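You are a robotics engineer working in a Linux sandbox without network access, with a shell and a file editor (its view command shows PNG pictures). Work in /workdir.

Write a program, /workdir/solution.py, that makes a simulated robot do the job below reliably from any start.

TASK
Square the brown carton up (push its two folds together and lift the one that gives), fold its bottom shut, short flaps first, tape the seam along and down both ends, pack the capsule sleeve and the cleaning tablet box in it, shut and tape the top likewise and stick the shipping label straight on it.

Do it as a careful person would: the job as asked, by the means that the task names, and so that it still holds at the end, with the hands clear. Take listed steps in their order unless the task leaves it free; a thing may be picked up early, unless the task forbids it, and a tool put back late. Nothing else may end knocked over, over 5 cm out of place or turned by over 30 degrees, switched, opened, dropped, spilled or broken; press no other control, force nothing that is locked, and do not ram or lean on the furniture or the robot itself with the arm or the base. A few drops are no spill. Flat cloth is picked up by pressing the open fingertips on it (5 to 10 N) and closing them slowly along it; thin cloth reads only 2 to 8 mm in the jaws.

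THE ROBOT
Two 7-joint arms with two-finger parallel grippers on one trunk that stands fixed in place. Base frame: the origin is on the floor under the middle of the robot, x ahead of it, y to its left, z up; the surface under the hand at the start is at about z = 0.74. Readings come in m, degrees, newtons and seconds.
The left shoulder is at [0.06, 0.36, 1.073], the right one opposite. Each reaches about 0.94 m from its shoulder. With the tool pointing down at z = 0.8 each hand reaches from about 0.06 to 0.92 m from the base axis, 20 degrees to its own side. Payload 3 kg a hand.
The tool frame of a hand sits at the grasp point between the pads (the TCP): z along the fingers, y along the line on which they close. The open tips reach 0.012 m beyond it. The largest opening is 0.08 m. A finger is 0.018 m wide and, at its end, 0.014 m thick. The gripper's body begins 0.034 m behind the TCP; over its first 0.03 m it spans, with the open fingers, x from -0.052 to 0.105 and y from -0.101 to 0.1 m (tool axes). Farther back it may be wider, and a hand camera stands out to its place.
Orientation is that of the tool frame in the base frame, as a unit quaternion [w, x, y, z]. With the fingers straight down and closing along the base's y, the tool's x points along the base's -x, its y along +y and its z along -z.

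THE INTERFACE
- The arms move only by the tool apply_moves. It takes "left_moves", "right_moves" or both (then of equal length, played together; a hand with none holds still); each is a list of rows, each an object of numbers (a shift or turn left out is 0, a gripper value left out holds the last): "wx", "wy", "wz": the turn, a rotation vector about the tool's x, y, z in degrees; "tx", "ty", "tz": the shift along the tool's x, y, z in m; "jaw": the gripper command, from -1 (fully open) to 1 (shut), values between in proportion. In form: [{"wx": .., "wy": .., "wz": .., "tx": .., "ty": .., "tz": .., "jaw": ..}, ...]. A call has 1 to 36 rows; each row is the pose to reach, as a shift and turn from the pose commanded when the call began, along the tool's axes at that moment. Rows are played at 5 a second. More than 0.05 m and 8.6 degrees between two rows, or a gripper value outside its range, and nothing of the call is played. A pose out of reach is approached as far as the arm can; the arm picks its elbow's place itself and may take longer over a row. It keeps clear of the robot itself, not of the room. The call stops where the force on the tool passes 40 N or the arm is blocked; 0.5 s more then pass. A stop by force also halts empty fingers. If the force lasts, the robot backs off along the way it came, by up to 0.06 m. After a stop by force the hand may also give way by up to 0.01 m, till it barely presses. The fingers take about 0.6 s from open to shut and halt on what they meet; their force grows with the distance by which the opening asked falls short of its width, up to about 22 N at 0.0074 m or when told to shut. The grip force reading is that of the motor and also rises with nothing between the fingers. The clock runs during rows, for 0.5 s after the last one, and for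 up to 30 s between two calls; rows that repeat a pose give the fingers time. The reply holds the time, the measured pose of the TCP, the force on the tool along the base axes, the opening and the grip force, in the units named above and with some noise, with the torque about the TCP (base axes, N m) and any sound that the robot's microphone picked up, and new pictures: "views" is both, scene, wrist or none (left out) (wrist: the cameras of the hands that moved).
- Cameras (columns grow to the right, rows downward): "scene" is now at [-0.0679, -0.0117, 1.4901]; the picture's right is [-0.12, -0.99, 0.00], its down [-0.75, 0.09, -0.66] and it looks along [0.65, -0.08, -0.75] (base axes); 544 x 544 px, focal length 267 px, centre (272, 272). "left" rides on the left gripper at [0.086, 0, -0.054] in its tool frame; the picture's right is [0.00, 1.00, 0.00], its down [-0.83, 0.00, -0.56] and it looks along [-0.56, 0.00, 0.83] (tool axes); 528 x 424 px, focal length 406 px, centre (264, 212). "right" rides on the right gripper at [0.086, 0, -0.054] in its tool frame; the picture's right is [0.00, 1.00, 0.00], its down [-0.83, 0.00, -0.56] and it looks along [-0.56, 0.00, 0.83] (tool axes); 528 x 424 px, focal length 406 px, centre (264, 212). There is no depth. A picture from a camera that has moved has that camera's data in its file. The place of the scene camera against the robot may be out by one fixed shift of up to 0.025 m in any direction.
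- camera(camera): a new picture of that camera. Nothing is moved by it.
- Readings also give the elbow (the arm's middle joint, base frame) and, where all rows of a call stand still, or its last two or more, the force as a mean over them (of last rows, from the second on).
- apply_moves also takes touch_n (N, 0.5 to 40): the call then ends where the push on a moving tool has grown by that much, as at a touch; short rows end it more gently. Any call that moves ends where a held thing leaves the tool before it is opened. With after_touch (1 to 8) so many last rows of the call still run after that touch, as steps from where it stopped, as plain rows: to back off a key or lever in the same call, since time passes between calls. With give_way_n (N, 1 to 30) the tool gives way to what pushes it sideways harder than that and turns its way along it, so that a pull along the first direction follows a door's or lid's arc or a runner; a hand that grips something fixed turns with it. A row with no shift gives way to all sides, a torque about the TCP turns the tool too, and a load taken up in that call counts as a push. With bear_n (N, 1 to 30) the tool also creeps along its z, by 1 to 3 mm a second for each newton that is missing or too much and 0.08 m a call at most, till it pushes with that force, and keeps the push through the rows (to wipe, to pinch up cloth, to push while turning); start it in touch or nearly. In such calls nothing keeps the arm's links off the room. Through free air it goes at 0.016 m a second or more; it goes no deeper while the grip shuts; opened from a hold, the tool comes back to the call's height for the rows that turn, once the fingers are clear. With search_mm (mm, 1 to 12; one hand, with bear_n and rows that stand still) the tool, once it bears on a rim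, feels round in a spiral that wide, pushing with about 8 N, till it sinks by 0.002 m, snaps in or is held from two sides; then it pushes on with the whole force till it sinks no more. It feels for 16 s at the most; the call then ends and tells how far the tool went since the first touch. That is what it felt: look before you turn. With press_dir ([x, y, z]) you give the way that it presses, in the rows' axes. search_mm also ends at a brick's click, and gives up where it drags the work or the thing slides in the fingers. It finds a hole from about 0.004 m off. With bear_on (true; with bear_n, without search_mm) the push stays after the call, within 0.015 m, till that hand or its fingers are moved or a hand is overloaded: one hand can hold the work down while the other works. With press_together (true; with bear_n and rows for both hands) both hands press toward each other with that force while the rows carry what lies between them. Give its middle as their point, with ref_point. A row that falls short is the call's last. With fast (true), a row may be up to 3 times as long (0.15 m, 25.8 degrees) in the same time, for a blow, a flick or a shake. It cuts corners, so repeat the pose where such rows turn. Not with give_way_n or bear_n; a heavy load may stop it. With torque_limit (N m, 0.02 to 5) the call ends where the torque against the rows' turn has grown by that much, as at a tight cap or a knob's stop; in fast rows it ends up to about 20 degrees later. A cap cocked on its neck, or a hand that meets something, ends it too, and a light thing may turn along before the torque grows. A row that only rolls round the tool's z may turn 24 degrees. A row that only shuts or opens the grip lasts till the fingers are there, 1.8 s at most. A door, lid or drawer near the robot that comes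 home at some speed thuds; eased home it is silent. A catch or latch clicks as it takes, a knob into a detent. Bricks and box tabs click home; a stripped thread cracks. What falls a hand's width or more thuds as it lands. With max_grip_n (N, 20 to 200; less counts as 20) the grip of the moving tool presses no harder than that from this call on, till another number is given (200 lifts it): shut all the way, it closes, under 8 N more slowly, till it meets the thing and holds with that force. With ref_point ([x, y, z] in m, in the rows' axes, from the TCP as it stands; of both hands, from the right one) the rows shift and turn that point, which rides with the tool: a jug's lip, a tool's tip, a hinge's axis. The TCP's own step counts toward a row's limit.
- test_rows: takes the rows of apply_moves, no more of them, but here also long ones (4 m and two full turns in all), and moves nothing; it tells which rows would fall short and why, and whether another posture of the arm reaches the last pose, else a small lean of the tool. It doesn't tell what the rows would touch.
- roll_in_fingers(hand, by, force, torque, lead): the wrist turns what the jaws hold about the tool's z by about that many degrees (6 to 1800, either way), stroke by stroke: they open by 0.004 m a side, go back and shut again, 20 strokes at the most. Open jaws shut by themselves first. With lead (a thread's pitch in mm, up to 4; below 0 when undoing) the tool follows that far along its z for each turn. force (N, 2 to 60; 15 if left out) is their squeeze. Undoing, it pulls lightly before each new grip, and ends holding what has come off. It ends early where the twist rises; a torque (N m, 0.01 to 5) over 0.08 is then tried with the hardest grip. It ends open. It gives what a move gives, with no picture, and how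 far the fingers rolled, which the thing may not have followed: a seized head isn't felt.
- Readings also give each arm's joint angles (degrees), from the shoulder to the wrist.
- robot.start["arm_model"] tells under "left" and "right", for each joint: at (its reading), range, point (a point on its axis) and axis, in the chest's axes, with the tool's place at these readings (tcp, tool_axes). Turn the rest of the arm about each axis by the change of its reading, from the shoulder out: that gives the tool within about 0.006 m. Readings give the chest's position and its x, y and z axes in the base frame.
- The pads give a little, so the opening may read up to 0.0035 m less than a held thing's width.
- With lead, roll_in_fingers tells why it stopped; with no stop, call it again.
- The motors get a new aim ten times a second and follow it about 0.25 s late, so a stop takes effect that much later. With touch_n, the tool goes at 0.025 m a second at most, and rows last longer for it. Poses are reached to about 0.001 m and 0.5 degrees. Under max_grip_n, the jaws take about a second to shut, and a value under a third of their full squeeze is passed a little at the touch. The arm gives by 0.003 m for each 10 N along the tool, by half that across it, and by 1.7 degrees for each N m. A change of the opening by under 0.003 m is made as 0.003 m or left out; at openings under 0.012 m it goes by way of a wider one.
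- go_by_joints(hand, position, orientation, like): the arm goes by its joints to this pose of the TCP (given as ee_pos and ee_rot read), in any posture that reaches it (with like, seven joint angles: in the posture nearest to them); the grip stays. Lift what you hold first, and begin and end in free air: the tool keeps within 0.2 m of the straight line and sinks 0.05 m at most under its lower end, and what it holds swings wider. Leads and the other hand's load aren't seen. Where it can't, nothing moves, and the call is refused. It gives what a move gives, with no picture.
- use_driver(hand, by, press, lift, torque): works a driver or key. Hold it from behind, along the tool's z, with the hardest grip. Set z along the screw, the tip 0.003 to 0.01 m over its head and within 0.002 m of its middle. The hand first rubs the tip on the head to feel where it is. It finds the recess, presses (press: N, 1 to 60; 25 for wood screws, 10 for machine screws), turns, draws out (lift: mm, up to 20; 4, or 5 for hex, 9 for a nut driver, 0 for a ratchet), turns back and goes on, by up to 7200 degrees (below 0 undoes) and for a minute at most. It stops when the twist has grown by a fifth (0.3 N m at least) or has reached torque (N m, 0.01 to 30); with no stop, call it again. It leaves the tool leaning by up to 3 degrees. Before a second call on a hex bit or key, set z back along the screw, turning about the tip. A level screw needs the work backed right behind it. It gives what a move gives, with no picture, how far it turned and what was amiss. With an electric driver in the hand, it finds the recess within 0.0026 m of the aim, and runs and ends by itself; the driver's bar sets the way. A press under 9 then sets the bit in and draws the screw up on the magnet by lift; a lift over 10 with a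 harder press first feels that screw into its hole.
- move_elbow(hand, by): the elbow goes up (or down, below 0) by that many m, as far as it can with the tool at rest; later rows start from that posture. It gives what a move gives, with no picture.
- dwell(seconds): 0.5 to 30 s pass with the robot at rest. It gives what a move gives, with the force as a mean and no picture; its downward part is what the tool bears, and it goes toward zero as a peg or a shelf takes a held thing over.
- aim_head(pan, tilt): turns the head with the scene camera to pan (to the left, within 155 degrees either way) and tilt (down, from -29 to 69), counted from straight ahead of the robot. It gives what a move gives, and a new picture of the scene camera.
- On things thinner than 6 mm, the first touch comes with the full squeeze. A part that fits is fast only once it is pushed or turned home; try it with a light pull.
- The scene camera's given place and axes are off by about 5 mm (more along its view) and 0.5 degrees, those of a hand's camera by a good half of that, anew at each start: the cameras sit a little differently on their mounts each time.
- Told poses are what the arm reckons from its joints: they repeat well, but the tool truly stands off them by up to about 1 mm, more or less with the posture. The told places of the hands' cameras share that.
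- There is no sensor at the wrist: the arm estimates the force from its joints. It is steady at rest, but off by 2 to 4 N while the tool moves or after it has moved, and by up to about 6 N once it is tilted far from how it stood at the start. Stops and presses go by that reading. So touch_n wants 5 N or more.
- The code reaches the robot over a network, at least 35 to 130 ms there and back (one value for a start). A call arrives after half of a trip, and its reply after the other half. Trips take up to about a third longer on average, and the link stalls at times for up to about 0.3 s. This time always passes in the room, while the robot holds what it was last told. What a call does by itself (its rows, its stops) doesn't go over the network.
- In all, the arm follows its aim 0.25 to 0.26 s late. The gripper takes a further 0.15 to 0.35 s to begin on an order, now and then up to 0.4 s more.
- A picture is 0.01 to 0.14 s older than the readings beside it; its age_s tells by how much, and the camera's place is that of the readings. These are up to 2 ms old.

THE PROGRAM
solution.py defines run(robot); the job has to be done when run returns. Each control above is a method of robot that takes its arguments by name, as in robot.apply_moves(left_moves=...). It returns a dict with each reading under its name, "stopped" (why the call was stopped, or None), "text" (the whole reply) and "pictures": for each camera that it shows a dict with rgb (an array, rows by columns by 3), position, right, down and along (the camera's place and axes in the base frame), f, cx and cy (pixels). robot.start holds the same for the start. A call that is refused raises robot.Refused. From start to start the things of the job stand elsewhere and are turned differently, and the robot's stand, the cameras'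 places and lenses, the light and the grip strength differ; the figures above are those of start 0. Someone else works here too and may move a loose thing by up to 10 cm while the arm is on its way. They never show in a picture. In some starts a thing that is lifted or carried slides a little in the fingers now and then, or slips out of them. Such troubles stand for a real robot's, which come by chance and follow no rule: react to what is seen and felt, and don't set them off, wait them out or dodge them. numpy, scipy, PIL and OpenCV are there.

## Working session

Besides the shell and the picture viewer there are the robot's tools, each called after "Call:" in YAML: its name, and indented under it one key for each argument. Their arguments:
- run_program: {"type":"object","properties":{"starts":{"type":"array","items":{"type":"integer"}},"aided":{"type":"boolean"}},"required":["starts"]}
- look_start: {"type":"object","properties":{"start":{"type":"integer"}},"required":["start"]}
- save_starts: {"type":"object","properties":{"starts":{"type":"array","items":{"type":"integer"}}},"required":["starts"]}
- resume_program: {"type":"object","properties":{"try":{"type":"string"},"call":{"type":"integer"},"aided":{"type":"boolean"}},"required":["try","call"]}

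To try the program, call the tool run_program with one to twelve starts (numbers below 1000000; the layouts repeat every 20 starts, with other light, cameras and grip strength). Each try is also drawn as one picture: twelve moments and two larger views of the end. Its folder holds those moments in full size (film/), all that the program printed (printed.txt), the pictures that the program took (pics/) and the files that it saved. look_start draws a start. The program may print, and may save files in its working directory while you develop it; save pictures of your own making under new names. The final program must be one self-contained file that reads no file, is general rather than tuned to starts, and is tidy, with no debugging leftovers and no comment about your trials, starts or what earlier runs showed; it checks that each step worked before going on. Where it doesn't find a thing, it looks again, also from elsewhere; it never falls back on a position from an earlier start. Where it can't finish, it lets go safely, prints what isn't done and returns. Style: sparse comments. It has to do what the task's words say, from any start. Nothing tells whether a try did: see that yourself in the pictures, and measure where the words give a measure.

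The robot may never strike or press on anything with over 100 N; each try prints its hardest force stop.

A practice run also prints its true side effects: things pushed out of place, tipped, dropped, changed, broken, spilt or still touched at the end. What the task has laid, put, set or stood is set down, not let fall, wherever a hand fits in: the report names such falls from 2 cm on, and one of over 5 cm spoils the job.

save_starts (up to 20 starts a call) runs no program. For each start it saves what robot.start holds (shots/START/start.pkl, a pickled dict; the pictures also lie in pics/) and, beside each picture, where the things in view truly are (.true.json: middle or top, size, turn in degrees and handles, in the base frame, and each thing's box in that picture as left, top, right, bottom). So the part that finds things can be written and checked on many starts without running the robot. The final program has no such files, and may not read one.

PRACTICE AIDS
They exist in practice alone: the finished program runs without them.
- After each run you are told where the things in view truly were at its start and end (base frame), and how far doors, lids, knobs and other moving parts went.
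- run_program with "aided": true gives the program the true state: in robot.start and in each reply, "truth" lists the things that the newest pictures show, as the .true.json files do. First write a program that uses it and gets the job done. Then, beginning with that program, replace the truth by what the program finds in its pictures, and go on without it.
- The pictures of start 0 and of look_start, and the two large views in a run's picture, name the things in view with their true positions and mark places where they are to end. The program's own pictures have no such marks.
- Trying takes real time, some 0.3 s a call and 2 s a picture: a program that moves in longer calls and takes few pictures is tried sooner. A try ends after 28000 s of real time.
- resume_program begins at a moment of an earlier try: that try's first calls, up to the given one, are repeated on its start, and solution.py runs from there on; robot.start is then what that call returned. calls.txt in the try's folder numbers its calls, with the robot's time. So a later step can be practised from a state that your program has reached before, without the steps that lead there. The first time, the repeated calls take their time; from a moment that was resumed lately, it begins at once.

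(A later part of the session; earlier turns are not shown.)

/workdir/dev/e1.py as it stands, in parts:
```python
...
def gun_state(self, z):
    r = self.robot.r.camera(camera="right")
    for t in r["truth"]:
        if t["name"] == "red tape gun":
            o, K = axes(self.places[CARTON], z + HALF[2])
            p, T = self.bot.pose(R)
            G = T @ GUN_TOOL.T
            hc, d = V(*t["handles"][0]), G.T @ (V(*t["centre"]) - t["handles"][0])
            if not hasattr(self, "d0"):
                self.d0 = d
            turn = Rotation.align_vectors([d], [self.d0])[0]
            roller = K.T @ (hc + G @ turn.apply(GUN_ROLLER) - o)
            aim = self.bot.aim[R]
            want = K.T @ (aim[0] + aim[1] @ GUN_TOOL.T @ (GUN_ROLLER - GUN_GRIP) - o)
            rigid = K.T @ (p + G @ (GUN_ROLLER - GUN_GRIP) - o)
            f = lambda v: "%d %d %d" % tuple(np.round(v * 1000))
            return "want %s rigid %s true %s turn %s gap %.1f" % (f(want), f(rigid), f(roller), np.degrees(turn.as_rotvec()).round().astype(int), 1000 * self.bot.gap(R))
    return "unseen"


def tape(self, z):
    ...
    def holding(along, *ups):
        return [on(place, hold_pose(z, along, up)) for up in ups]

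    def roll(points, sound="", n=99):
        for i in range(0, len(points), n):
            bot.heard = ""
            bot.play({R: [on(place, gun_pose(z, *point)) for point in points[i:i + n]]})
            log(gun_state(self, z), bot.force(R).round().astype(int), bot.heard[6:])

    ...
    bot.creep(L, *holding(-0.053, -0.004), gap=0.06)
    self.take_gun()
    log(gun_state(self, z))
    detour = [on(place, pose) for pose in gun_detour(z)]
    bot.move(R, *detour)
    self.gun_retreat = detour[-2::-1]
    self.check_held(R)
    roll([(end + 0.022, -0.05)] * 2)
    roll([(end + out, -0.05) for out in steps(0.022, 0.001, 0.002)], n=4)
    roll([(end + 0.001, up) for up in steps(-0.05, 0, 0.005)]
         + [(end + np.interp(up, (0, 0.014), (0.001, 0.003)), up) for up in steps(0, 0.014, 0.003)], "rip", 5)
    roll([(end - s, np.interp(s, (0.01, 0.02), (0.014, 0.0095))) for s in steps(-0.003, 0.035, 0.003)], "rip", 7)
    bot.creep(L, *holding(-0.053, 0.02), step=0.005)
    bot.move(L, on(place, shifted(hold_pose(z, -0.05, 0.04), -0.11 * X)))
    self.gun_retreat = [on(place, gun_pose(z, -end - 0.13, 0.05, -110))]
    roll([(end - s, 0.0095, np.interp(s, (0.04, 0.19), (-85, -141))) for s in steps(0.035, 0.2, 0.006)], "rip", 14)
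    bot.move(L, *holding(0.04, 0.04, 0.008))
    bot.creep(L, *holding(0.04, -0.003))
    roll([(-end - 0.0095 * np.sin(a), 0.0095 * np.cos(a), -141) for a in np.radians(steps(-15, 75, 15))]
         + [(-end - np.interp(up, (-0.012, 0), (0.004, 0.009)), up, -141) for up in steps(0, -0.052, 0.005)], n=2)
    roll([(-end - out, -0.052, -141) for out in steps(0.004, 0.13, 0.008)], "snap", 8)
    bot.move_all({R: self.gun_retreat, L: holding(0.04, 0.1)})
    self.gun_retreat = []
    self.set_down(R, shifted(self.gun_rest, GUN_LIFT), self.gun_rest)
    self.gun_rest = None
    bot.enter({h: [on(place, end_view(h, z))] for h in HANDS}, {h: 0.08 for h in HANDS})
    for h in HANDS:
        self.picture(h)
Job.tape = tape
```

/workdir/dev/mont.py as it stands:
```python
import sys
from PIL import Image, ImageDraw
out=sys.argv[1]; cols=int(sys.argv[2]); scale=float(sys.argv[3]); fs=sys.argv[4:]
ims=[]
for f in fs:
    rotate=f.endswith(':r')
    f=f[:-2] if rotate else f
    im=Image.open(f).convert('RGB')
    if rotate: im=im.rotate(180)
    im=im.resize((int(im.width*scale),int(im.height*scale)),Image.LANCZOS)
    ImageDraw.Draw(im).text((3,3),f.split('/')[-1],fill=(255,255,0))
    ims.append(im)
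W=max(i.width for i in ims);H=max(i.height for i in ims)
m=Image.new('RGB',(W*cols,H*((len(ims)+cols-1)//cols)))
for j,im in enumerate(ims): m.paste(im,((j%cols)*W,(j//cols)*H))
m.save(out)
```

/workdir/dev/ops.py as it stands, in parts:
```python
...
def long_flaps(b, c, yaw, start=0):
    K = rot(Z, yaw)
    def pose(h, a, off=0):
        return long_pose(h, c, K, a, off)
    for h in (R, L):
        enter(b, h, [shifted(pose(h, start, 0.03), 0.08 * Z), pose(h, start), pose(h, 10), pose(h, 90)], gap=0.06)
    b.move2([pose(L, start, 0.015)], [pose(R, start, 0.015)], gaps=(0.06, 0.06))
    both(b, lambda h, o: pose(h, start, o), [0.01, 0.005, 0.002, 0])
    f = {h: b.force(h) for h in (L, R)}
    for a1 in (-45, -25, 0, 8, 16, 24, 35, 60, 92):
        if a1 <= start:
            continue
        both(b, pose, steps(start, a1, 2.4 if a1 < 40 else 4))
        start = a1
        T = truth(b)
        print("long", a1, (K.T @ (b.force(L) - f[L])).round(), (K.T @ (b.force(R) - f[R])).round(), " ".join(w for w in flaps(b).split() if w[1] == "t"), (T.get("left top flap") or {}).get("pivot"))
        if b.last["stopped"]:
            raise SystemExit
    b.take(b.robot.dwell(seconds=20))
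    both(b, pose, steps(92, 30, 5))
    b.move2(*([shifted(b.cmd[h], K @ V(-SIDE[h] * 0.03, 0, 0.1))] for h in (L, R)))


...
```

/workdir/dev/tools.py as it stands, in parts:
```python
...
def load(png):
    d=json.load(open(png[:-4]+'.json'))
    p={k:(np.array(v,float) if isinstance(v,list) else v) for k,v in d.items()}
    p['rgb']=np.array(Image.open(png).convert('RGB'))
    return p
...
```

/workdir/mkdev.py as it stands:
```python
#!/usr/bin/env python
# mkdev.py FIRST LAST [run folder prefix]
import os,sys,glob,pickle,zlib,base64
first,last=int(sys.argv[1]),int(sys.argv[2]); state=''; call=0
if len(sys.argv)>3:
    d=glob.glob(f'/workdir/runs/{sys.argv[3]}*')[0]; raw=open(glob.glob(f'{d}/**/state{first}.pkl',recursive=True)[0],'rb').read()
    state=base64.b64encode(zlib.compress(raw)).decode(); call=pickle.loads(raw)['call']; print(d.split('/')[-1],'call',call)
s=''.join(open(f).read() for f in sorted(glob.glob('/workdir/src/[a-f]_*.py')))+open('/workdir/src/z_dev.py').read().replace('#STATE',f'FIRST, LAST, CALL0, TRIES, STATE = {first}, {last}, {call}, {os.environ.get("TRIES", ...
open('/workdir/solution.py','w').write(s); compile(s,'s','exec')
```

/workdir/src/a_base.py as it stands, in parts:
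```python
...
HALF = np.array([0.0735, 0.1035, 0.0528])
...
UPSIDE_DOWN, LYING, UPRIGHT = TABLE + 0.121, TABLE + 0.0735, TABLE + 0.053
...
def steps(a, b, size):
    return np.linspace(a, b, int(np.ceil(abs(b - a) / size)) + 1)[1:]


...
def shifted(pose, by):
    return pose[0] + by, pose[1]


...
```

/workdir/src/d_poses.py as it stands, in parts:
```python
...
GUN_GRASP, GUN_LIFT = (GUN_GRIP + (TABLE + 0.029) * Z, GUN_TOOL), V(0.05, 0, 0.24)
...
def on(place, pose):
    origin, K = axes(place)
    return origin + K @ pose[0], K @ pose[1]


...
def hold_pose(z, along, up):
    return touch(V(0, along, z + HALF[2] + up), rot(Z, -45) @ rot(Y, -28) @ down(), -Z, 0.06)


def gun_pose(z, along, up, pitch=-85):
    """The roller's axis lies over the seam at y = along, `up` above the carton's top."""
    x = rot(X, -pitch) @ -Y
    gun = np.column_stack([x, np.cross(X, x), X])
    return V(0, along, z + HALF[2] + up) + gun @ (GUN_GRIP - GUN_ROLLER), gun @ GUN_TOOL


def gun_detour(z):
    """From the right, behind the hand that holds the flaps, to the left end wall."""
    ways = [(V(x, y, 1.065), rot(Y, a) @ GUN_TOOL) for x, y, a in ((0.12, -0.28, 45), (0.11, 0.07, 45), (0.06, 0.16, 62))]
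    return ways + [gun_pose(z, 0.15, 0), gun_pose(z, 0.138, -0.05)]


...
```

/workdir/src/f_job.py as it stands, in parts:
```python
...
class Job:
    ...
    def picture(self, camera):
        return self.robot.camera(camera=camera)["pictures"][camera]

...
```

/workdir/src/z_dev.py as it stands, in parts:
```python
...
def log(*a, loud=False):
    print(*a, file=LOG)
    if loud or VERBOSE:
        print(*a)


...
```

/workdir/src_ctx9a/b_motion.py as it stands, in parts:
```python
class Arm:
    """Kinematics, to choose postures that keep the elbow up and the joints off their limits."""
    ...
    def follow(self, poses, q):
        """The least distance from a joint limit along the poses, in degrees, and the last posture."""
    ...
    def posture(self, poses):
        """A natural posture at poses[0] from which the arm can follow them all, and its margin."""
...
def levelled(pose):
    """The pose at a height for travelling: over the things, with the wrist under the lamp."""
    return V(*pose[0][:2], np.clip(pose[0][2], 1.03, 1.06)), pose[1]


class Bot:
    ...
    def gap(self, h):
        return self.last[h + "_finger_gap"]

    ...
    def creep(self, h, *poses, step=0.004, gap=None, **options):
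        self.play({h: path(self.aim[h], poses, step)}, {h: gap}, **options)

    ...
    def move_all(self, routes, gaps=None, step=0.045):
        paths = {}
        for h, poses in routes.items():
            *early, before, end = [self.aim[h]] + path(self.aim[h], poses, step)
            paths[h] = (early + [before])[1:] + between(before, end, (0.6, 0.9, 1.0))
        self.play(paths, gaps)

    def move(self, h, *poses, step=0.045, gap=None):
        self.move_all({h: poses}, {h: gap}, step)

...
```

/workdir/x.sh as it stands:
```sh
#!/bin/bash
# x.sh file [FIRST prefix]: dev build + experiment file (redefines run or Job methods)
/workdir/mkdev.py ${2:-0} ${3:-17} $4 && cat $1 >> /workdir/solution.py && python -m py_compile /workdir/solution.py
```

View /tmp/m.png

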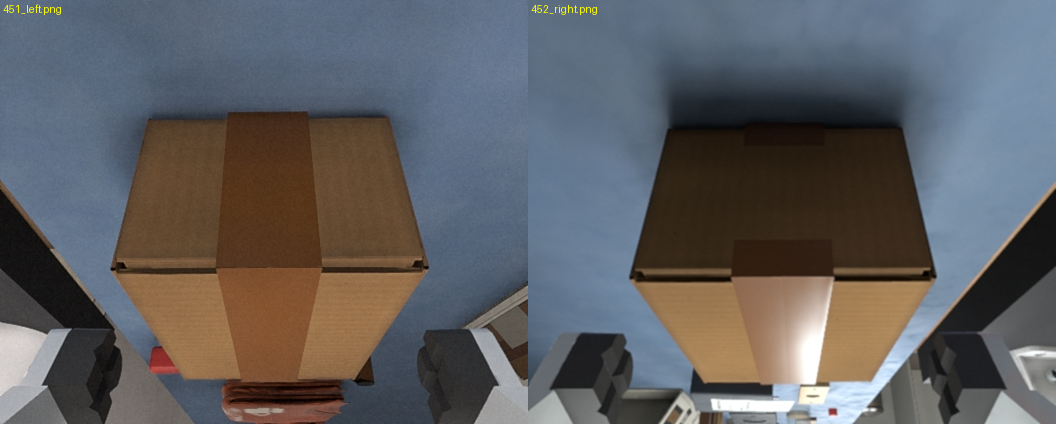

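```bash
cd /workdir
cat dev/m6.py | head -20; cat > dev/k7.py <<'E'
import pickle,glob,sys
exec(''.join(open(f).read() for f in sorted(glob.glob('/workdir/src/[a-f]_*.py'))))
np.set_printoptions(precision=3,suppress=True,linewidth=200)
st=pickle.load(open('/workdir/runs/100_start121/state14.pkl','rb'))
arm=Arm(st['start']['arm_model'][R],np.array(st['start']['chest position']))
print(np.degrees(arm.low).round(),np.degrees(arm.high).round())
end=HALF[1]
for bench,gun in (((0.425,-0.055,1),(0.326,-0.357,3)),((0.44,-0.165,-3),(0.47,-0.48,0)),((0.445,-0.1,0),(0.47,-0.39,0))):
  for z in (UPRIGHT,UPSIDE_DOWN):
    pose=on(gun,GUN_GRASP); high=shifted(pose,GUN_LIFT)
    q,m=arm.posture([levelled(high),high,pose]); m,q=arm.follow([levelled(high),high,pose,high],q)
    print(bench,z,np.degrees(q).round())
    pts=[('det',p) for p in gun_detour(z)[:3]]+[(str(a),gun_pose(z,*a)) for a in ((0.15,0,-75),(0.138,-0.05,-75),(0.1,-0.05,-75),(0.1,0.014,-85),(0.06,0.01,-85),(-0.1,0.01,-141),(-0.11,-0.01,-160),(-0.11,-0.052,-160),(-0.23,-0.052,-160))]
    prev=high
    for n,p in pts:
        p=on(bench,p); m,q=arm.follow([prev,p],q); prev=p
        if n!='det': print('   ',n,round(m),np.degrees(q).round())
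E
python dev/k7.py
```

```text
from m1 import *
carton=V(0.43,-0.11,-1)
print({(h,s):int(ARM[h].posture(lay_poses(h,s,carton))[1]) for h in HANDS for s in (0,15,25,35)})
for i in range(20):
    lab=true_places(i)[LABEL]; lab[2]=wrap(lab[2],180); s=f'{i} {lab.round(2)} '
    for h in HANDS:
        for swing,pitch in ((0,45),(0,58),(25,45),(25,58),(35,45)):
            peel=peel_poses(h,swing,lab,pitch); q,m=ARM[h].posture([levelled(peel[0]),*peel]); s+=f' {max(m,-99):.0f}'
            if h==R: s+='(%.0f)'%(100*min(np.linalg.norm((p-0.25*r[:,2])[:2]-(0.06,0.36)) for p,r in peel))
        s+=' |'
    print(s)
[-164.  -99. -164.   35. -164.  -33. -209.] [164.  99. 164. 174. 164. 179. 119.]
(0.425, -0.055, 1) 0.793 [  2. -15.   3. 174.  15.   1. -13.]
    (0.15, 0, -75) -144 [ 33.  81.  49.  35.  14. 137.  84.]
    (0.138, -0.05, -75) -144 [ 32.  82.  57.  35.   8. 137.  85.]
    (0.1, -0.05, -75) -64 [ 27.  83.  57.  35.   4. 130.  80.]
    (0.1, 0.014, -85) 19 [  2.  65.  63.  67.   8. 116.  71.]
    (0.06, 0.01, -85) 32 [ -5.  61.  64.  76.   7. 115.  68.]
    (-0.1, 0.01, -141) 35 [-61.  64.  75. 109.  -5. 118.   6.]
    (-0.11, -0.01, -160) 23 [-64.  76.  71. 106. -13. 122. -11.]
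    (-0.11, -0.052, -160) 20 [-63.  79.  68. 104. -17. 120. -13.]
    (-0.23, -0.052, -160) 20 [-68.  78.  66.  96. -23. 132. -22.]
(0.425, -0.055, 1) 0.861 [  2. -15.   3. 174.  15.   1. -13.]
    (0.15, 0, -75) -18 [ 28.  63.  37.  35.  15. 129.  68.]
    (0.138, -0.05, -75) -202 [ 35.  80.  58.  35.  14. 143.  93.]
    (0.1, -0.05, -75) -81 [ 28.  79.  59.  35.   7. 134.  86.]
    (0.1, 0.014, -85) 17 [  3.  62.  66.  63.  11. 121.  76.]
    (0.06, 0.01, -85) 28 [ -5.  58.  67.  73.  12. 119.  73.]
    (-0.1, 0.01, -141) 37 [-63.  62.  82. 108.   1. 123.  11.]
    (-0.11, -0.01, -160) 25 [-67.  74.  78. 107.  -7. 125.  -5.]
    (-0.11, -0.052, -160) 22 [-66.  77.  74. 106. -11. 123.  -7.]
    (-0.23, -0.052, -160) 22 [-72.  76.  74.  98. -17. 136. -14.]
(0.44, -0.165, -3) 0.793 [  9.  -6. -22. 141.   4.  28. -17.]
    (0.15, 0, -75) 27 [ 30.  51.   5.  62.  39. 129.  56.]
    (0.138, -0.05, -75) 27 [ 31.  52.   4.  66.  36. 125.  51.]
    (0.1, -0.05, -75) 31 [ 29.  47.   2.  74.  33. 124.  46.]
    (0.1, 0.014, -85) 39 [ 25.  37.   3.  81.  34. 127.  39.]
    (0.06, 0.01, -85) 46 [ 24.  33.   1.  87.  31. 126.  34.]
    (-0.1, 0.01, -141) 52 [ -5.  26.  -5. 106.   9. 127. -47.]
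    (-0.11, -0.01, -160) 52 [-12.  37.  -3. 102.   6. 125. -69.]
    (-0.11, -0.052, -160) 54 [-12.  42.  -3. 101.   6. 121. -69.]
    (-0.23, -0.052, -160) 52 [-19.  47.  -7.  91.  -5. 125. -79.]
(0.44, -0.165, -3) 0.861 [  9.  -6. -22. 141.   4.  28. -17.]
    (0.15, 0, -75) 23 [ 30.  48.   5.  58.  42. 134.  62.]
    (0.138, -0.05, -75) 23 [ 30.  48.   4.  64.  39. 130.  56.]
    (0.1, -0.05, -75) 29 [ 29.  42.   2.  73.  36. 129.  51.]
    (0.1, 0.014, -85) 38 [ 25.  33.   3.  77.  38. 133.  44.]
    (0.06, 0.01, -85) 42 [ 23.  30.   1.  83.  34. 133.  39.]
    (-0.1, 0.01, -141) 45 [ -5.  21.  -5. 104.  10. 134. -46.]
    (-0.11, -0.01, -160) 45 [-12.  30.  -4. 102.   6. 132. -68.]
    (-0.11, -0.052, -160) 47 [-12.  34.  -4. 102.   6. 127. -69.]
    (-0.23, -0.052, -160) 48 [-19.  40.  -7.  93.  -6. 131. -80.]
(0.445, -0.1, 0) 0.793 [  5.  -8.  -9. 144.  -0.  27.  -3.]
    (0.15, 0, -75) -35 [ 31.  70.  20.  35.  35. 135.  73.]
    (0.138, -0.05, -75) -33 [ 30.  71.  24.  35.  33. 135.  74.]
    (0.1, -0.05, -75) 7 [ 25.  58.  19.  58.  28. 125.  59.]
    (0.1, 0.014, -85) 23 [ 19.  46.  21.  69.  30. 125.  50.]
    (0.06, 0.01, -85) 34 [ 16.  42.  20.  76.  28. 124.  45.]
    (-0.1, 0.01, -141) 41 [-18.  29.  17. 104.  11. 125. -36.]
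    (-0.11, -0.01, -160) 54 [-23.  40.  17. 101.   7. 124. -56.]
    (-0.11, -0.052, -160) 55 [-23.  44.  17. 100.   5. 120. -56.]
    (-0.23, -0.052, -160) 51 [-29.  48.  13.  91.  -6. 126. -65.]
(0.445, -0.1, 0) 0.861 [  5.  -8.  -9. 144.  -0.  27.  -3.]
    (0.15, 0, -75) -91 [ 30.  71.  29.  35.  35. 140.  83.]
    (0.138, -0.05, -75) -90 [ 28.  72.  39.  35.  26. 139.  85.]
    (0.1, -0.05, -75) 5 [ 16.  57.  36.  58.  22. 126.  69.]
    (0.1, 0.014, -85) 23 [  8.  48.  40.  65.  26. 127.  62.]
    (0.06, 0.01, -85) 30 [  3.  43.  39.  73.  25. 127.  57.]
    (-0.1, 0.01, -141) 38 [-39.  28.  41. 102.  11. 131. -25.]
    (-0.11, -0.01, -160) 48 [-44.  39.  41. 101.   5. 129. -43.]
    (-0.11, -0.052, -160) 50 [-43.  44.  40. 101.   2. 125. -43.]
    (-0.23, -0.052, -160) 45 [-48.  47.  36.  92. -10. 134. -52.]
```

```bash
cd /workdir && python - <<'E'
s=open('dev/e1.py').read()
a=s.index("    roll([(end + out, -0.05) for out in steps(0.022")
b=s.index("    bot.move_all({R: self.gun_retreat")
new='''    for out in (0.016, 0.014, 0.0125, 0.011, 0.0095, 0.008, 0.006, 0.004, 0.001):
        roll([(end + out, up) for up in (-0.05, -0.05, -0.046, -0.042, -0.046, -0.05)])
    roll([(end + 0.001, up) for up in steps(-0.05, 0, 0.005)]
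         + [(end + np.interp(up, (0, 0.014), (0.001, 0.003)), up) for up in steps(0, 0.014, 0.003)], "rip")
    roll([(end - s, np.interp(s, (0.01, 0.02), (0.014, 0.0095))) for s in steps(-0.003, 0.035, 0.003)], "rip")
    bot.creep(L, *holding(-0.053, 0.02), step=0.005)
    bot.move(L, on(place, shifted(hold_pose(z, -0.05, 0.04), -0.11 * X)))
    self.gun_retreat = [on(place, gun_pose(z, -end - 0.13, 0.05, -110))]
    roll([(end - s, 0.0095, np.interp(s, (0.04, 0.19), (-85, -130))) for s in steps(0.035, 0.2, 0.006)], "rip", 14)
    bot.move(L, *holding(0.04, 0.04, 0.008))
    bot.creep(L, *holding(0.04, -0.003))
    roll([(-end - out, 0.0095, -130) for out in steps(-0.007, 0.022, 0.004)])
    roll([(-end - 0.022, 0.0095 - 0.0145 * k, -130 - 30 * k) for k in steps(0, 1, 0.15)])
    roll([(-end - out, -0.005, -160) for out in steps(0.022, 0.005, 0.003)], n=2)
    roll([(-end - 0.005, up, -160) for up in steps(-0.005, -0.05, 0.005)], n=2)
    roll([(-end - out, -0.05, np.interp(out, (0.02, 0.06), (-160, -141))) for out in steps(0.004, 0.13, 0.008)], "snap", 4)
'''
open('dev/e1.py','w').write(s[:a]+new+s[b:])
E
./x.sh dev/e1.py 14 15 100_start121
```

```text
100_start121 call 326
```

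Call:
resume_program:
  try: "100_start121"
  call: 326
  aided: true

```text
start 121: the program ran to its end; ended at 936 s after 95 calls; force stops 0; side effects: capsule sleeve was let fall 2 cm into its place; picture: runs/102_start121/film.png
truly, at the start (base frame, m): capsule sleeve middle [0.601, 0.11, 0.76], turned -64.0 degrees; brown carton inside top [0.351, 0.055, 0.813], turned -68.0 degrees; cleaning tablet box middle [0.61, -0.183, 0.757], turned -57.0 degrees; shipping label middle [0.474, 0.31, 0.815], turned -96.0 degrees; long dark post middle [0.565, 0.455, 0.832], turned -90.0 degrees; label feeder middle [0.5, 0.307, 0.777], turned -96.0 degrees; long dark post middle [0.565, 0.505, 0.832], turned -90.0 degrees; leaflet middle [0.801, -0.138, 0.873], turned -97.0 degrees; brass thumb nut middle [0.485, 0.46, 0.75], turned -90.0 degrees; short pale post middle [0.565, 0.555, 0.818], turned -90.0 degrees; brown carton left top flap middle [0.457, 0.131, 0.748], turned to 0.0 degrees (shut 90.0, open 0.0); brass thumb nut middle [0.485, 0.515, 0.75], turned -90.0 degrees; post rack middle [0.565, 0.53, 0.758], turned -90.0 degrees; brown carton front top flap middle [0.472, 0.105, 0.742], turned to 0.0 degrees (shut 90.0, open 0.0); short pale post middle [0.565, 0.605, 0.818], turned -90.0 degrees; brown carton back top flap middle [0.525, -0.025, 0.751], turned to 0.0 degrees (shut 90.0, open 0.0)
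truly, at the end (base frame, m): brown carton middle [0.499, -0.05, 0.792], turned -89.0 degrees; shipping label middle [0.474, 0.31, 0.815], turned -96.0 degrees; brown carton back top flap middle [0.391, -0.052, 0.843], turned to 90.3 degrees (shut 90.0, open 0.0); brown carton left top flap middle [0.426, 0.014, 0.839], turned to 90.0 degrees (shut 90.0, open 0.0); brown carton front top flap middle [0.463, -0.051, 0.843], turned to 90.3 degrees (shut 90.0, open 0.0); brown carton right top flap middle [0.428, -0.118, 0.839], turned to 90.0 degrees (shut 90.0, open 0.0); brown carton back wall middle [0.355, -0.053, 0.792], turned to 90.2 degrees (shut 90.0, open 0.0); brown carton left wall middle [0.425, 0.05, 0.792], turned to 89.8 degrees (shut 90.0, open 0.0); brown carton right wall middle [0.429, -0.154, 0.792], turned to 89.8 degrees (shut 90.0, open 0.0); folded orange t-shirt middle [0.472, -0.585, 0.791], turned -90.0 degrees; red tape gun middle [0.424, -0.334, 0.769], turned 3.0 degrees; folded orange t-shirt middle [0.472, -0.59, 0.771], turned -89.0 degrees; folded orange t-shirt middle [0.471, -0.583, 0.75], turned -91.0 degrees; label feeder middle [0.5, 0.307, 0.777], turned -96.0 degrees
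truly, parts that move: brown carton left top flap turns from 90 (shut) to 0 (open) degrees: 0 at the start, 0 to 90 on the way, 90 at the end; brown carton front top flap turns from 90 (shut) to 0 (open) degrees: 0 at the start, 0 to 90.4 on the way, 90.3 at the end; brown carton back top flap turns from 90 (shut) to 0 (open) degrees: 0 at the start, 0 to 90.3 on the way, 90.3 at the end; brown carton right top flap turns from 90 (shut) to 0 (open) degrees: 86.1 at the start, 86.1 to 90 on the way, 90 at the end; brown carton back wall turns from 90 (shut) to 0 (open) degrees: 90.1 at the start, 90.1 to 90.2 on the way, 90.2 at the end; brown carton left wall turns from 90 (shut) to 0 (open) degrees: 89.9 at the start, 89.8 to 89.9 on the way, 89.8 at the end; brown carton front bottom flap turns from 90 (shut) to 0 (open) degrees: 90.1 at the start, 90 to 90.1 on the way, 90 at the end; brown carton right wall turns from 90 (shut) to 0 (open) degrees: 89.9 at the start, 89.8 to 89.9 on the way, 89.8 at the end
 turn [0 0 0] gap 22.0
want 0 126 -50 rigid 0 125 -50 true 0 125 -54 turn [0 0 0] gap 22.0 [ 1  1 -4] 
want 0 120 -50 rigid 0 120 -50 true 0 121 -53 turn [0 0 0] gap 22.0 [ 1  0 -3] 
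want 0 118 -50 rigid 0 120 -51 true 0 119 -55 turn [0 0 0] gap 22.0 [ 0  2 -3] 
want 0 116 -50 rigid 1 119 -51 true 0 121 -54 turn [0 0 0] gap 22.0 [ 1  3 -4] 
want 0 115 -50 rigid 0 119 -51 true 2 119 -54 turn [0 0 0] gap 22.0 [ 1  4 -4] 
want 0 113 -50 rigid 1 117 -50 true 1 119 -54 turn [0 0 1] gap 22.0 [ 2  4 -3] 
want 0 112 -50 rigid 1 116 -50 true 1 118 -53 turn [0 0 1] gap 22.0 [ 2  4 -3]  rip
want 0 110 -50 rigid 0 114 -50 true -1 120 -55 turn [0 0 2] gap 22.4 [ 1  4 -3] 
want 0 108 -50 rigid 0 113 -50 true -1 118 -55 turn [0 0 2] gap 22.4 [-1  4 -3]  snap, rip, snap, rip
want 0 105 -50 rigid 0 109 -51 true 2 119 -57 turn [0 0 3] gap 22.8 [ 0  4 -3]  snap, rip
want 0 107 14 rigid 0 106 14 true 2 106 10 turn [0 0 0] gap 22.0 [ 1  1 -4]  rip
want 0 68 9 rigid 0 68 14 true 3 67 11 turn [ 0 -1  0] gap 22.0 [ 2  2 10]  rip, rip
want 0 -14 9 rigid 0 -9 14 true 2 -7 11 turn [ 0 -1  0] gap 22.0 [ 1  2 10]  rip, rip
want 0 -97 9 rigid 0 -94 12 true 4 -89 11 turn [ 0 -1  1] gap 22.0 [1 2 1]  rip, rip, rip
want 0 -126 9 rigid 0 -127 9 true 3 -126 6 turn [ 0 -1  0] gap 22.0 [-1  1 -4] 
want 0 -125 -5 rigid -1 -126 -6 true 1 -124 -9 turn [ 0 -1 -1] gap 22.0 [ 0  0 -4] 
want 0 -120 -5 rigid 0 -120 -5 true 2 -117 -7 turn [ 0 -1  0] gap 22.0 [ 1  0 -4] 
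want 0 -114 -5 rigid 0 -115 -6 true 2 -113 -9 turn [ 0 -1 -1] gap 22.0 [ 0 -2 -4]  rip
want 0 -108 -5 rigid 0 -112 -7 true 4 -111 -14 turn [ 0 -1 -2] gap 22.4 [ 1 -5 -3] 
want 0 -108 -15 rigid 0 -111 -17 true 3 -111 -24 turn [ 0 -1 -2] gap 22.4 [ 0 -5 -4]  rip
want 0 -108 -25 rigid -1 -111 -27 true 1 -111 -34 turn [ 0 -1 -2] gap 22.4 [ 1 -5 -4] 
want 0 -108 -35 rigid -1 -112 -37 true 0 -111 -44 turn [ 0  0 -2] gap 22.4 [ 0 -6 -3]  rip
want 0 -108 -45 rigid 0 -111 -47 true 3 -111 -54 turn [ 0 -1 -2] gap 22.4 [ 1 -5 -4]  snap, rip
want 0 -108 -50 rigid 0 -111 -52 true 2 -113 -61 turn [ 0 -1 -3] gap 22.4 [ 2 -4 -4] 
want 0 -139 -50 rigid 0 -139 -51 true 4 -140 -57 turn [ 0 -1 -2] gap 22.4 [ 1  0 -5] 
want 0 -171 -50 rigid 0 -170 -50 true 2 -172 -57 turn [ 0  0 -2] gap 22.4 [ 2  0 -4] 
want 0 -202 -50 rigid 0 -202 -50 true 2 -203 -57 turn [ 0  0 -2] gap 22.4 [ 1  0 -4]  snap
want 0 -233 -50 rigid 1 -233 -49 true 4 -237 -57 turn [ 0 -1 -3] gap 22.4 [ 1 -1 -5] 
  car 0.427 -0.050 [ 1.3 90.  82.8] m0.96 err 1 1 0.2 bt90 bw90 lt90 lw90
END 15
```

```bash
cd /workdir && python dev/mont.py /tmp/m.png 2 1.0 $(ls runs/102_start121/pics/*.png | tail -3 | head -2)
```

```text
(no output)
```

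View /tmp/m.png

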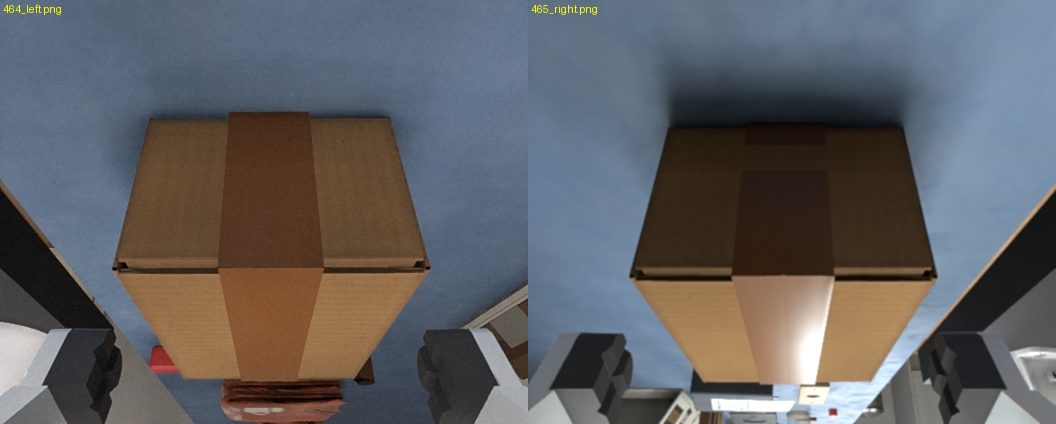

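```bash
cd /workdir
for d in runs/09[3-9]* runs/100*; do echo $d $(grep -h "grip 0" $d/log.txt $d/printed.txt 2>/dev/null | sort -u | awk '{printf "%s/%s ",$2,$3}') "|" $(grep -h "  roll" $d/log.txt 2>/dev/null | head -2 | tr -d '\n' | cut -c1-80); done; grep -h " G " runs/09[56]*/printed.txt | head -8 | cut -c1-200
```

```text
runs/093_start102 0.0393/16.8000 0.0393/17.7000 0.0443/17.1000 0.0443/17.4000 | roll [ 0.104 -0.05 ] [1 6 1] roll [0.106 0.014] [ 1 -3 -1] heard: rip, rip
runs/093_start103 |
runs/093_start106 0.0393/17.0000 0.0442/17.6000 |
runs/093_start112 0.0468/22.3000 |
runs/094_start103 0.0391/21.1000 0.0409/30.9000 0.0437/20.1000 0.0443/21.5000 | roll [ 0.104 -0.05 ] [0 6 0] roll [0.106 0.014] [ 0 -2 -1] heard: rip, rip
runs/094_start106 0.0386/18.4000 0.0393/17.0000 0.0442/19.9000 0.0472/28.1000 | roll [ 0.104 -0.05 ] [0 2 1] heard: rip roll [0.106 0.014] [ 0 -2 -1] heard:
runs/094_start112 0.0391/17.3000 0.0468/22.1000 | roll [ 0.104 -0.05 ] [-1 5 -1] heard: rip roll [0.106 0.014] [ 0 2 -1] heard:
runs/094_start117 0.0388/20.5000 0.0427/15.8000 0.0448/23.2000 | roll [ 0.104 -0.05 ] [1 7 0] roll [0.106 0.014] [ 0 -2 -2] heard: rip, rip
runs/095_start112 | roll [ 0.104 -0.05 ] [0 7 0] heard: rip roll [0.106 0.014] [ 0 1 -1] heard: r
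runs/096_start112 |
runs/097_start106 | roll [ 0.104 -0.05 ] [ 0 8 -1] heard: rip, snap, rip roll [0.106 0.014] [-0.9
runs/098_start106 |
runs/099_start106 |
runs/100_start120 0.0393/14.3000 0.0420/22.9000 0.0443/14.6000 0.0444/14.4000 | roll [ 3 5 -8] heard: rip roll [ 3 0 -8] heard: rip
runs/100_start121 0.0395/13.9000 0.0445/12.4000 0.0445/13.0000 | roll [ 0 5 -4] roll [ 0 1 -4]
runs/100_start122 0.0390/14.7000 0.0393/18.5000 0.0441/18.2000 0.0444/18.1000 | roll [ 0 6 -5] heard: rip roll [ 1 0 -6] heard: rip
runs/100_start124 0.0387/16.4000 0.0390/18.4000 0.0440/17.2000 0.0440/20.5000 | roll [ 0 8 -6] heard: rip roll [ 0 2 -6] heard: rip, rip
   G 119 [ 48.  -0. -16.] [-41.  17.  13.] gap 0.0221 f 22.8 [ 0.12  0.21 -0.08] [-1. -1. -3.] []
   G 120 [ 47.  -1. -15.] [-42.  17.  14.] gap 0.0221 f 22.4 [ 0.08 -0.44 -0.42] [-2. -0. -3.] []
   G 121 [ 47.  -1. -16.] [-41.  17.  13.] gap 0.0221 f 22.9 [ 0.1  -0.49 -0.47] [-1. -1. -2.] []
   G 122 [ 47.  -2. -16.] [-41.  18.  13.] gap 0.0227 f 23.2 [ 0.79 -0.53 -0.31] [-1.  5. -1.] ['heard: rip']
   G 123 [ 46.  -0. -16.] [-42.  17.  13.] gap 0.0221 f 23.3 [ 0.01 -0.34 -0.46] [-1.  0. -3.] ['heard: rip']
   G 124 [ 47.  -0. -15.] [-43.  17.  13.] gap 0.0221 f 23.3 [-0.33 -0.34 -0.46] [-1.  0.  7.] ['heard: rip, rip']
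   G 125 [ 47.  -0. -15.] [-43.  17.  13.] gap 0.0221 f 23.1 [-0.31 -0.33 -0.45] [-1.  0.  7.] []
   G 126 [ 47.  -0. -15.] [-42.  17.  13.] gap 0.0221 f 23.4 [-0.38 -0.35 -0.35] [1. 1. 7.] []
```

```bash
cd /workdir && python - <<'E'
s=open('dev/e1.py').read()
a=s.index("    for out in (0.016, 0.014")
b=s.index("Job.tape = tape")
new='''    for pitch in (-110, -100, -85):
        bot.move(R, on(place, gun_pose(z, end + 0.03, -0.042, pitch)))
        log(pitch, np.round(bot.last["right_joint angles"]))
        for out in (0.016, 0.0135, 0.012, 0.0105, 0.009, 0.006, 0.001):
            roll([(end + out, up, pitch) for up in (-0.042, -0.042, -0.038, -0.034, -0.038, -0.042)])
        bot.move(R, on(place, gun_pose(z, end + 0.03, -0.042, pitch)))
        if pitch == -110:
            self.picture("scene")
    raise SystemExit
'''
s=s[:a]+new+s[b:]
s=s.replace('f = lambda v: "%d %d %d" % tuple(np.round(v * 1000))','f = lambda v: "%.0f %.1f %.0f" % tuple(v * 1000)').replace('gap %.1f" % (','gap %.1f T %.2f" % (').replace('1000 * self.bot.gap(R))','1000 * self.bot.gap(R), self.bot.last["right_ft_torque"][0])')
s=s.replace("raise SystemExit","Job.see_flaps = None\n    raise KeyError")
open('dev/e2.py','w').write(s)
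E
./x.sh dev/e2.py 14 15 100_start121
```

```text
100_start121 call 326
```

Call:
resume_program:
  try: "100_start121"
  call: 326
  aided: true

```text
start 121: the program ran to its end; ended at 896 s after 56 calls; force stops 1, the hardest at 49 N; side effects: capsule sleeve was let fall 2 cm into its place; picture: runs/103_start121/film.png
truly, at the start (base frame, m): capsule sleeve middle [0.601, 0.11, 0.76], turned -64.0 degrees; brown carton inside top [0.351, 0.055, 0.813], turned -68.0 degrees; cleaning tablet box middle [0.61, -0.183, 0.757], turned -57.0 degrees; shipping label middle [0.474, 0.31, 0.815], turned -96.0 degrees; long dark post middle [0.565, 0.455, 0.832], turned -90.0 degrees; label feeder middle [0.5, 0.307, 0.777], turned -96.0 degrees; long dark post middle [0.565, 0.505, 0.832], turned -90.0 degrees; leaflet middle [0.801, -0.138, 0.873], turned -97.0 degrees; brass thumb nut middle [0.485, 0.46, 0.75], turned -90.0 degrees; short pale post middle [0.565, 0.555, 0.818], turned -90.0 degrees; brown carton left top flap middle [0.457, 0.131, 0.748], turned to 0.0 degrees (shut 90.0, open 0.0); brass thumb nut middle [0.485, 0.515, 0.75], turned -90.0 degrees; post rack middle [0.565, 0.53, 0.758], turned -90.0 degrees; brown carton front top flap middle [0.472, 0.105, 0.742], turned to 0.0 degrees (shut 90.0, open 0.0); short pale post middle [0.565, 0.605, 0.818], turned -90.0 degrees; brown carton back top flap middle [0.525, -0.025, 0.751], turned to 0.0 degrees (shut 90.0, open 0.0)
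truly, at the end (base frame, m): brown carton middle [0.492, -0.058, 0.792], turned -89.0 degrees; capsule sleeve middle [0.45, -0.05, 0.767], turned 89.0 degrees; shipping label middle [0.474, 0.31, 0.815], turned -96.0 degrees; red tape gun middle [0.422, -0.335, 0.769], turned 4.0 degrees; brown carton right top flap middle [0.421, -0.126, 0.841], turned to 86.3 degrees (shut 90.0, open 0.0); brown carton right wall middle [0.422, -0.162, 0.792], turned to 89.8 degrees (shut 90.0, open 0.0); long dark post middle [0.565, 0.455, 0.832], turned -90.0 degrees; label feeder middle [0.5, 0.307, 0.777], turned -96.0 degrees; brown carton back top flap middle [0.373, -0.061, 0.869], turned to 44.5 degrees (shut 90.0, open 0.0); long dark post middle [0.565, 0.505, 0.832], turned -90.0 degrees; folded orange t-shirt middle [0.472, -0.585, 0.791], turned -90.0 degrees; brown carton front top flap middle [0.467, -0.059, 0.868], turned to 45.0 degrees (shut 90.0, open 0.0); brass thumb nut middle [0.485, 0.46, 0.75], turned -90.0 degrees; folded orange t-shirt middle [0.472, -0.59, 0.771], turned -89.0 degrees; folded orange t-shirt middle [0.471, -0.583, 0.75], turned -91.0 degrees; brass thumb nut middle [0.485, 0.515, 0.75], turned -90.0 degrees
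truly, parts that move: brown carton left top flap turns from 90 (shut) to 0 (open) degrees: 0 at the start, 0 to 90.1 on the way, 86.3 at the end; brown carton front top flap turns from 90 (shut) to 0 (open) degrees: 0 at the start, 0 to 90 on the way, 45 at the end; brown carton back top flap turns from 90 (shut) to 0 (open) degrees: 0 at the start, 0 to 90.4 on the way, 44.5 at the end; brown carton right top flap turns from 90 (shut) to 0 (open) degrees: 86.1 at the start, 86.1 to 90.1 on the way, 86.3 at the end; brown carton back wall turns from 90 (shut) to 0 (open) degrees: 90.1 at the start, 90.1 to 90.2 on the way, 90.2 at the end; brown carton left wall turns from 90 (shut) to 0 (open) degrees: 89.9 at the start, 89.8 to 89.9 on the way, 89.8 at the end; brown carton front bottom flap turns from 90 (shut) to 0 (open) degrees: 90.1 at the start, 90 to 90.1 on the way, 90 at the end; brown carton right wall turns from 90 (shut) to 0 (open) degrees: 89.9 at the start, 89.8 to 89.9 on the way, 89.8 at the end
, 6 at its end (1 is at the shoulder); short by 0.02 m and 0.0 degrees)
  ! 369 right hand out of reach, approached as far as the arm can: row 1 (row 1: joint 5, 6 at its end (1 is at the shoulder); short by 0.02 m and 0.0 degrees)
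  ! 370 right hand out of reach, approached as far as the arm can: row 1 (row 1: joint 5, 6 at its end (1 is at the shoulder); short by 0.019 m and 0.0 degrees)
Trouble in the step 'tape the top': the right arm fell short
  TROUBLE c370 ['see_flaps', 'locate', 'look', 'alone', 'home', 'enter', 'move', 'move_all', 'play']
[(array([0.38, 0.36, 1.06]), [-2.6, -41.7, 2.5, 158.0, 1.7, 63.8, -1.4]), (array([ 0.376, -0.354,  0.998]), [-150.6, 20.5, 158.3, 147.9, 163.4, -32.6, -163.3])]
  ! 372 right hand out of reach, approached as far as the arm can: row 1 (row 1: joint 5, 6 at its end (1 is at the shoulder); short by 0.018 m and 0.0 degrees)
  ! 373 right hand out of reach, approached as far as the arm can: row 1 (row 1: joint 5, 6 at its end (1 is at the shoulder); short by 0.017 m and 0.0 degrees)
  ! 374 right hand out of reach, approached as far as the arm can: row 1 (row 1: joint 5, 6 at its end (1 is at the shoulder); short by 0.017 m and 0.0 degrees)
Trouble in the step 'tape the top': the right arm fell short
  TROUBLE c374 ['see_flaps', 'locate', 'look', 'alone', 'home', 'enter', 'move', 'move_all', 'play']
[(array([0.38, 0.36, 1.06]), [-2.6, -41.7, 2.5, 158.0, 1.7, 63.8, -1.4]), (array([ 0.377, -0.354,  1.002]), [-150.5, 21.1, 158.5, 147.9, 162.9, -32.9, -162.8])]
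  ! 376 right hand out of reach, approached as far as the arm can: row 1 (row 1: joint 5, 6 at its end (1 is at the shoulder); short by 0.016 m and 0.0 degrees)
  ! 377 right hand out of reach, approached as far as the arm can: row 1 (row 1: joint 5, 6 at its end (1 is at the shoulder); short by 0.015 m and 0.0 degrees)
  ! 378 right hand out of reach, approached as far as the arm can: row 1 (row 1: joint 5, 6 at its end (1 is at the shoulder); short by 0.014 m and 0.0 degrees)
Trouble in the step 'tape the top': the right arm fell short
  TROUBLE c378 ['see_flaps', 'locate', 'look', 'alone', 'home', 'enter', 'move', 'move_all', 'play']
[(array([0.38, 0.36, 1.06]), [-2.6, -41.7, 2.5, 158.0, 1.7, 63.8, -1.4]), (array([ 0.377, -0.354,  1.006]), [-150.5, 21.9, 158.8, 147.9, 162.5, -33.2, -162.3])]
  ! 380 right hand out of reach, approached as far as the arm can: row 1 (row 1: joint 5, 6 at its end (1 is at the shoulder); short by 0.013 m and 0.0 degrees)
GAVE UP 14
```

```bash
cd /workdir && ls runs | tail -2 && head -50 runs/103_start121/log.txt | cut -c1-220
```

```text
102_start121
103_start121
14 tape the top t0 c326
  J 328 l 55 -8 -9 129 15 65 35 > -2 -42 2 158 2 63 -1 low 1.04 lamp 0.10
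  tap 0.326 -0.357 [3.4] m0.86 err -3 1 0.4 
  J 334 l -2 -42 2 158 2 63 -1 > 58 -28 -30 161 -20 18 1 low 1.01 lamp 0.18
  confirm tap [-0.75 0.  0. ] 0.8300
want 182 -323.9 163 rigid 182 -323.7 163 true 186 -323.2 163 turn [0 0 0] gap 22.0 T 0.06
want -0 125.5 -50 rigid 1 125.5 -50 true 1 123.2 -52 turn [ 0  0 -1] gap 22.0 T 0.38 [ 2  1 -4] 
-110 [ -6.  60.  60.  82.   8. 108.  42.]
  ! 348 stopped in row 2 (right hand): the force on the tool passed its limit at 49 N (the readings are from
  TROUBLE c348 ['tape', 'roll', 'play', 'take']
[(array([ 0.425, -0.122,  0.863]), [64.6, 24.1, -12.1, 131.3, -7.4, 0.9, 15.1]), (array([0.423, 0.052, 0.998]), [-6.9, 60.1, 60.8, 82.3, 7.6, 107.7, 42.2])]
  J 354 r -43 12 49 107 -6 92 8 > -6 -53 9 174 12 42 -11 low 1.02 lamp 0.95
  ! 359 right hand out of reach, approached as far as the arm can: row 8 (row 8: joint 5, 6 at its end (1 is at the shoulder); short by 0.008 m and 0.0 degrees)
  ! 360 right hand out of reach, approached as far as the arm can: row 1 (row 1: joint 5, 6 at its end (1 is at the shoulder); short by 0.017 m and 0.0 degrees)
  J 362 l 66 2 -14 132 -10 22 15 > -3 -42 2 158 2 64 -1 low 1.02 lamp 0.13
  ! 364 right hand out of reach, approached as far as the arm can: row 1 (row 1: joint 5, 6 at its end (1 is at the shoulder); short by 0.023 m and 0.0 degrees)
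  ! 365 right hand out of reach, approached as far as the arm can: row 1 (row 1: joint 5, 6 at its end (1 is at the shoulder); short by 0.022 m and 0.0 degrees)
  TROUBLE c365 ['see_flaps', 'locate', 'look', 'alone', 'home', 'enter', 'move', 'move_all', 'play']
[(array([0.38, 0.36, 1.06]), [-2.6, -41.7, 2.5, 158.0, 1.7, 63.8, -1.4]), (array([ 0.376, -0.354,  0.993]), [-147.8, 19.6, 155.8, 147.7, 162.5, -32.8, -162.3])]
  ! 367 right hand out of reach, approached as far as the arm can: row 1 (row 1: joint 5, 6 at its end (1 is at the shoulder); short by 0.016 m and 0.0 degrees)
  ! 368 right hand out of reach, approached as far as the arm can: row 1 (row 1: joint 5, 6 at its end (1 is at the shoulder); short by 0.02 m and 0.0 degrees)
  ! 369 right hand out of reach, approached as far as the arm can: row 1 (row 1: joint 5, 6 at its end (1 is at the shoulder); short by 0.02 m and 0.0 degrees)
  ! 370 right hand out of reach, approached as far as the arm can: row 1 (row 1: joint 5, 6 at its end (1 is at the shoulder); short by 0.019 m and 0.0 degrees)
  TROUBLE c370 ['see_flaps', 'locate', 'look', 'alone', 'home', 'enter', 'move', 'move_all', 'play']
[(array([0.38, 0.36, 1.06]), [-2.6, -41.7, 2.5, 158.0, 1.7, 63.8, -1.4]), (array([ 0.376, -0.354,  0.998]), [-150.6, 20.5, 158.3, 147.9, 163.4, -32.6, -163.3])]
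  ! 372 right hand out of reach, approached as far as the arm can: row 1 (row 1: joint 5, 6 at its end (1 is at the shoulder); short by 0.018 m and 0.0 degrees)
  ! 373 right hand out of reach, approached as far as the arm can: row 1 (row 1: joint 5, 6 at its end (1 is at the shoulder); short by 0.017 m and 0.0 degrees)
  ! 374 right hand out of reach, approached as far as the arm can: row 1 (row 1: joint 5, 6 at its end (1 is at the shoulder); short by 0.017 m and 0.0 degrees)
  TROUBLE c374 ['see_flaps', 'locate', 'look', 'alone', 'home', 'enter', 'move', 'move_all', 'play']
[(array([0.38, 0.36, 1.06]), [-2.6, -41.7, 2.5, 158.0, 1.7, 63.8, -1.4]), (array([ 0.377, -0.354,  1.002]), [-150.5, 21.1, 158.5, 147.9, 162.9, -32.9, -162.8])]
  ! 376 right hand out of reach, approached as far as the arm can: row 1 (row 1: joint 5, 6 at its end (1 is at the shoulder); short by 0.016 m and 0.0 degrees)
  ! 377 right hand out of reach, approached as far as the arm can: row 1 (row 1: joint 5, 6 at its end (1 is at the shoulder); short by 0.015 m and 0.0 degrees)
  ! 378 right hand out of reach, approached as far as the arm can: row 1 (row 1: joint 5, 6 at its end (1 is at the shoulder); short by 0.014 m and 0.0 degrees)
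  TROUBLE c378 ['see_flaps', 'locate', 'look', 'alone', 'home', 'enter', 'move', 'move_all', 'play']
[(array([0.38, 0.36, 1.06]), [-2.6, -41.7, 2.5, 158.0, 1.7, 63.8, -1.4]), (array([ 0.377, -0.354,  1.006]), [-150.5, 21.9, 158.8, 147.9, 162.5, -33.2, -162.3])]
  ! 380 right hand out of reach, approached as far as the arm can: row 1 (row 1: joint 5, 6 at its end (1 is at the shoulder); short by 0.013 m and 0.0 degrees)
GAVE UP 14
```

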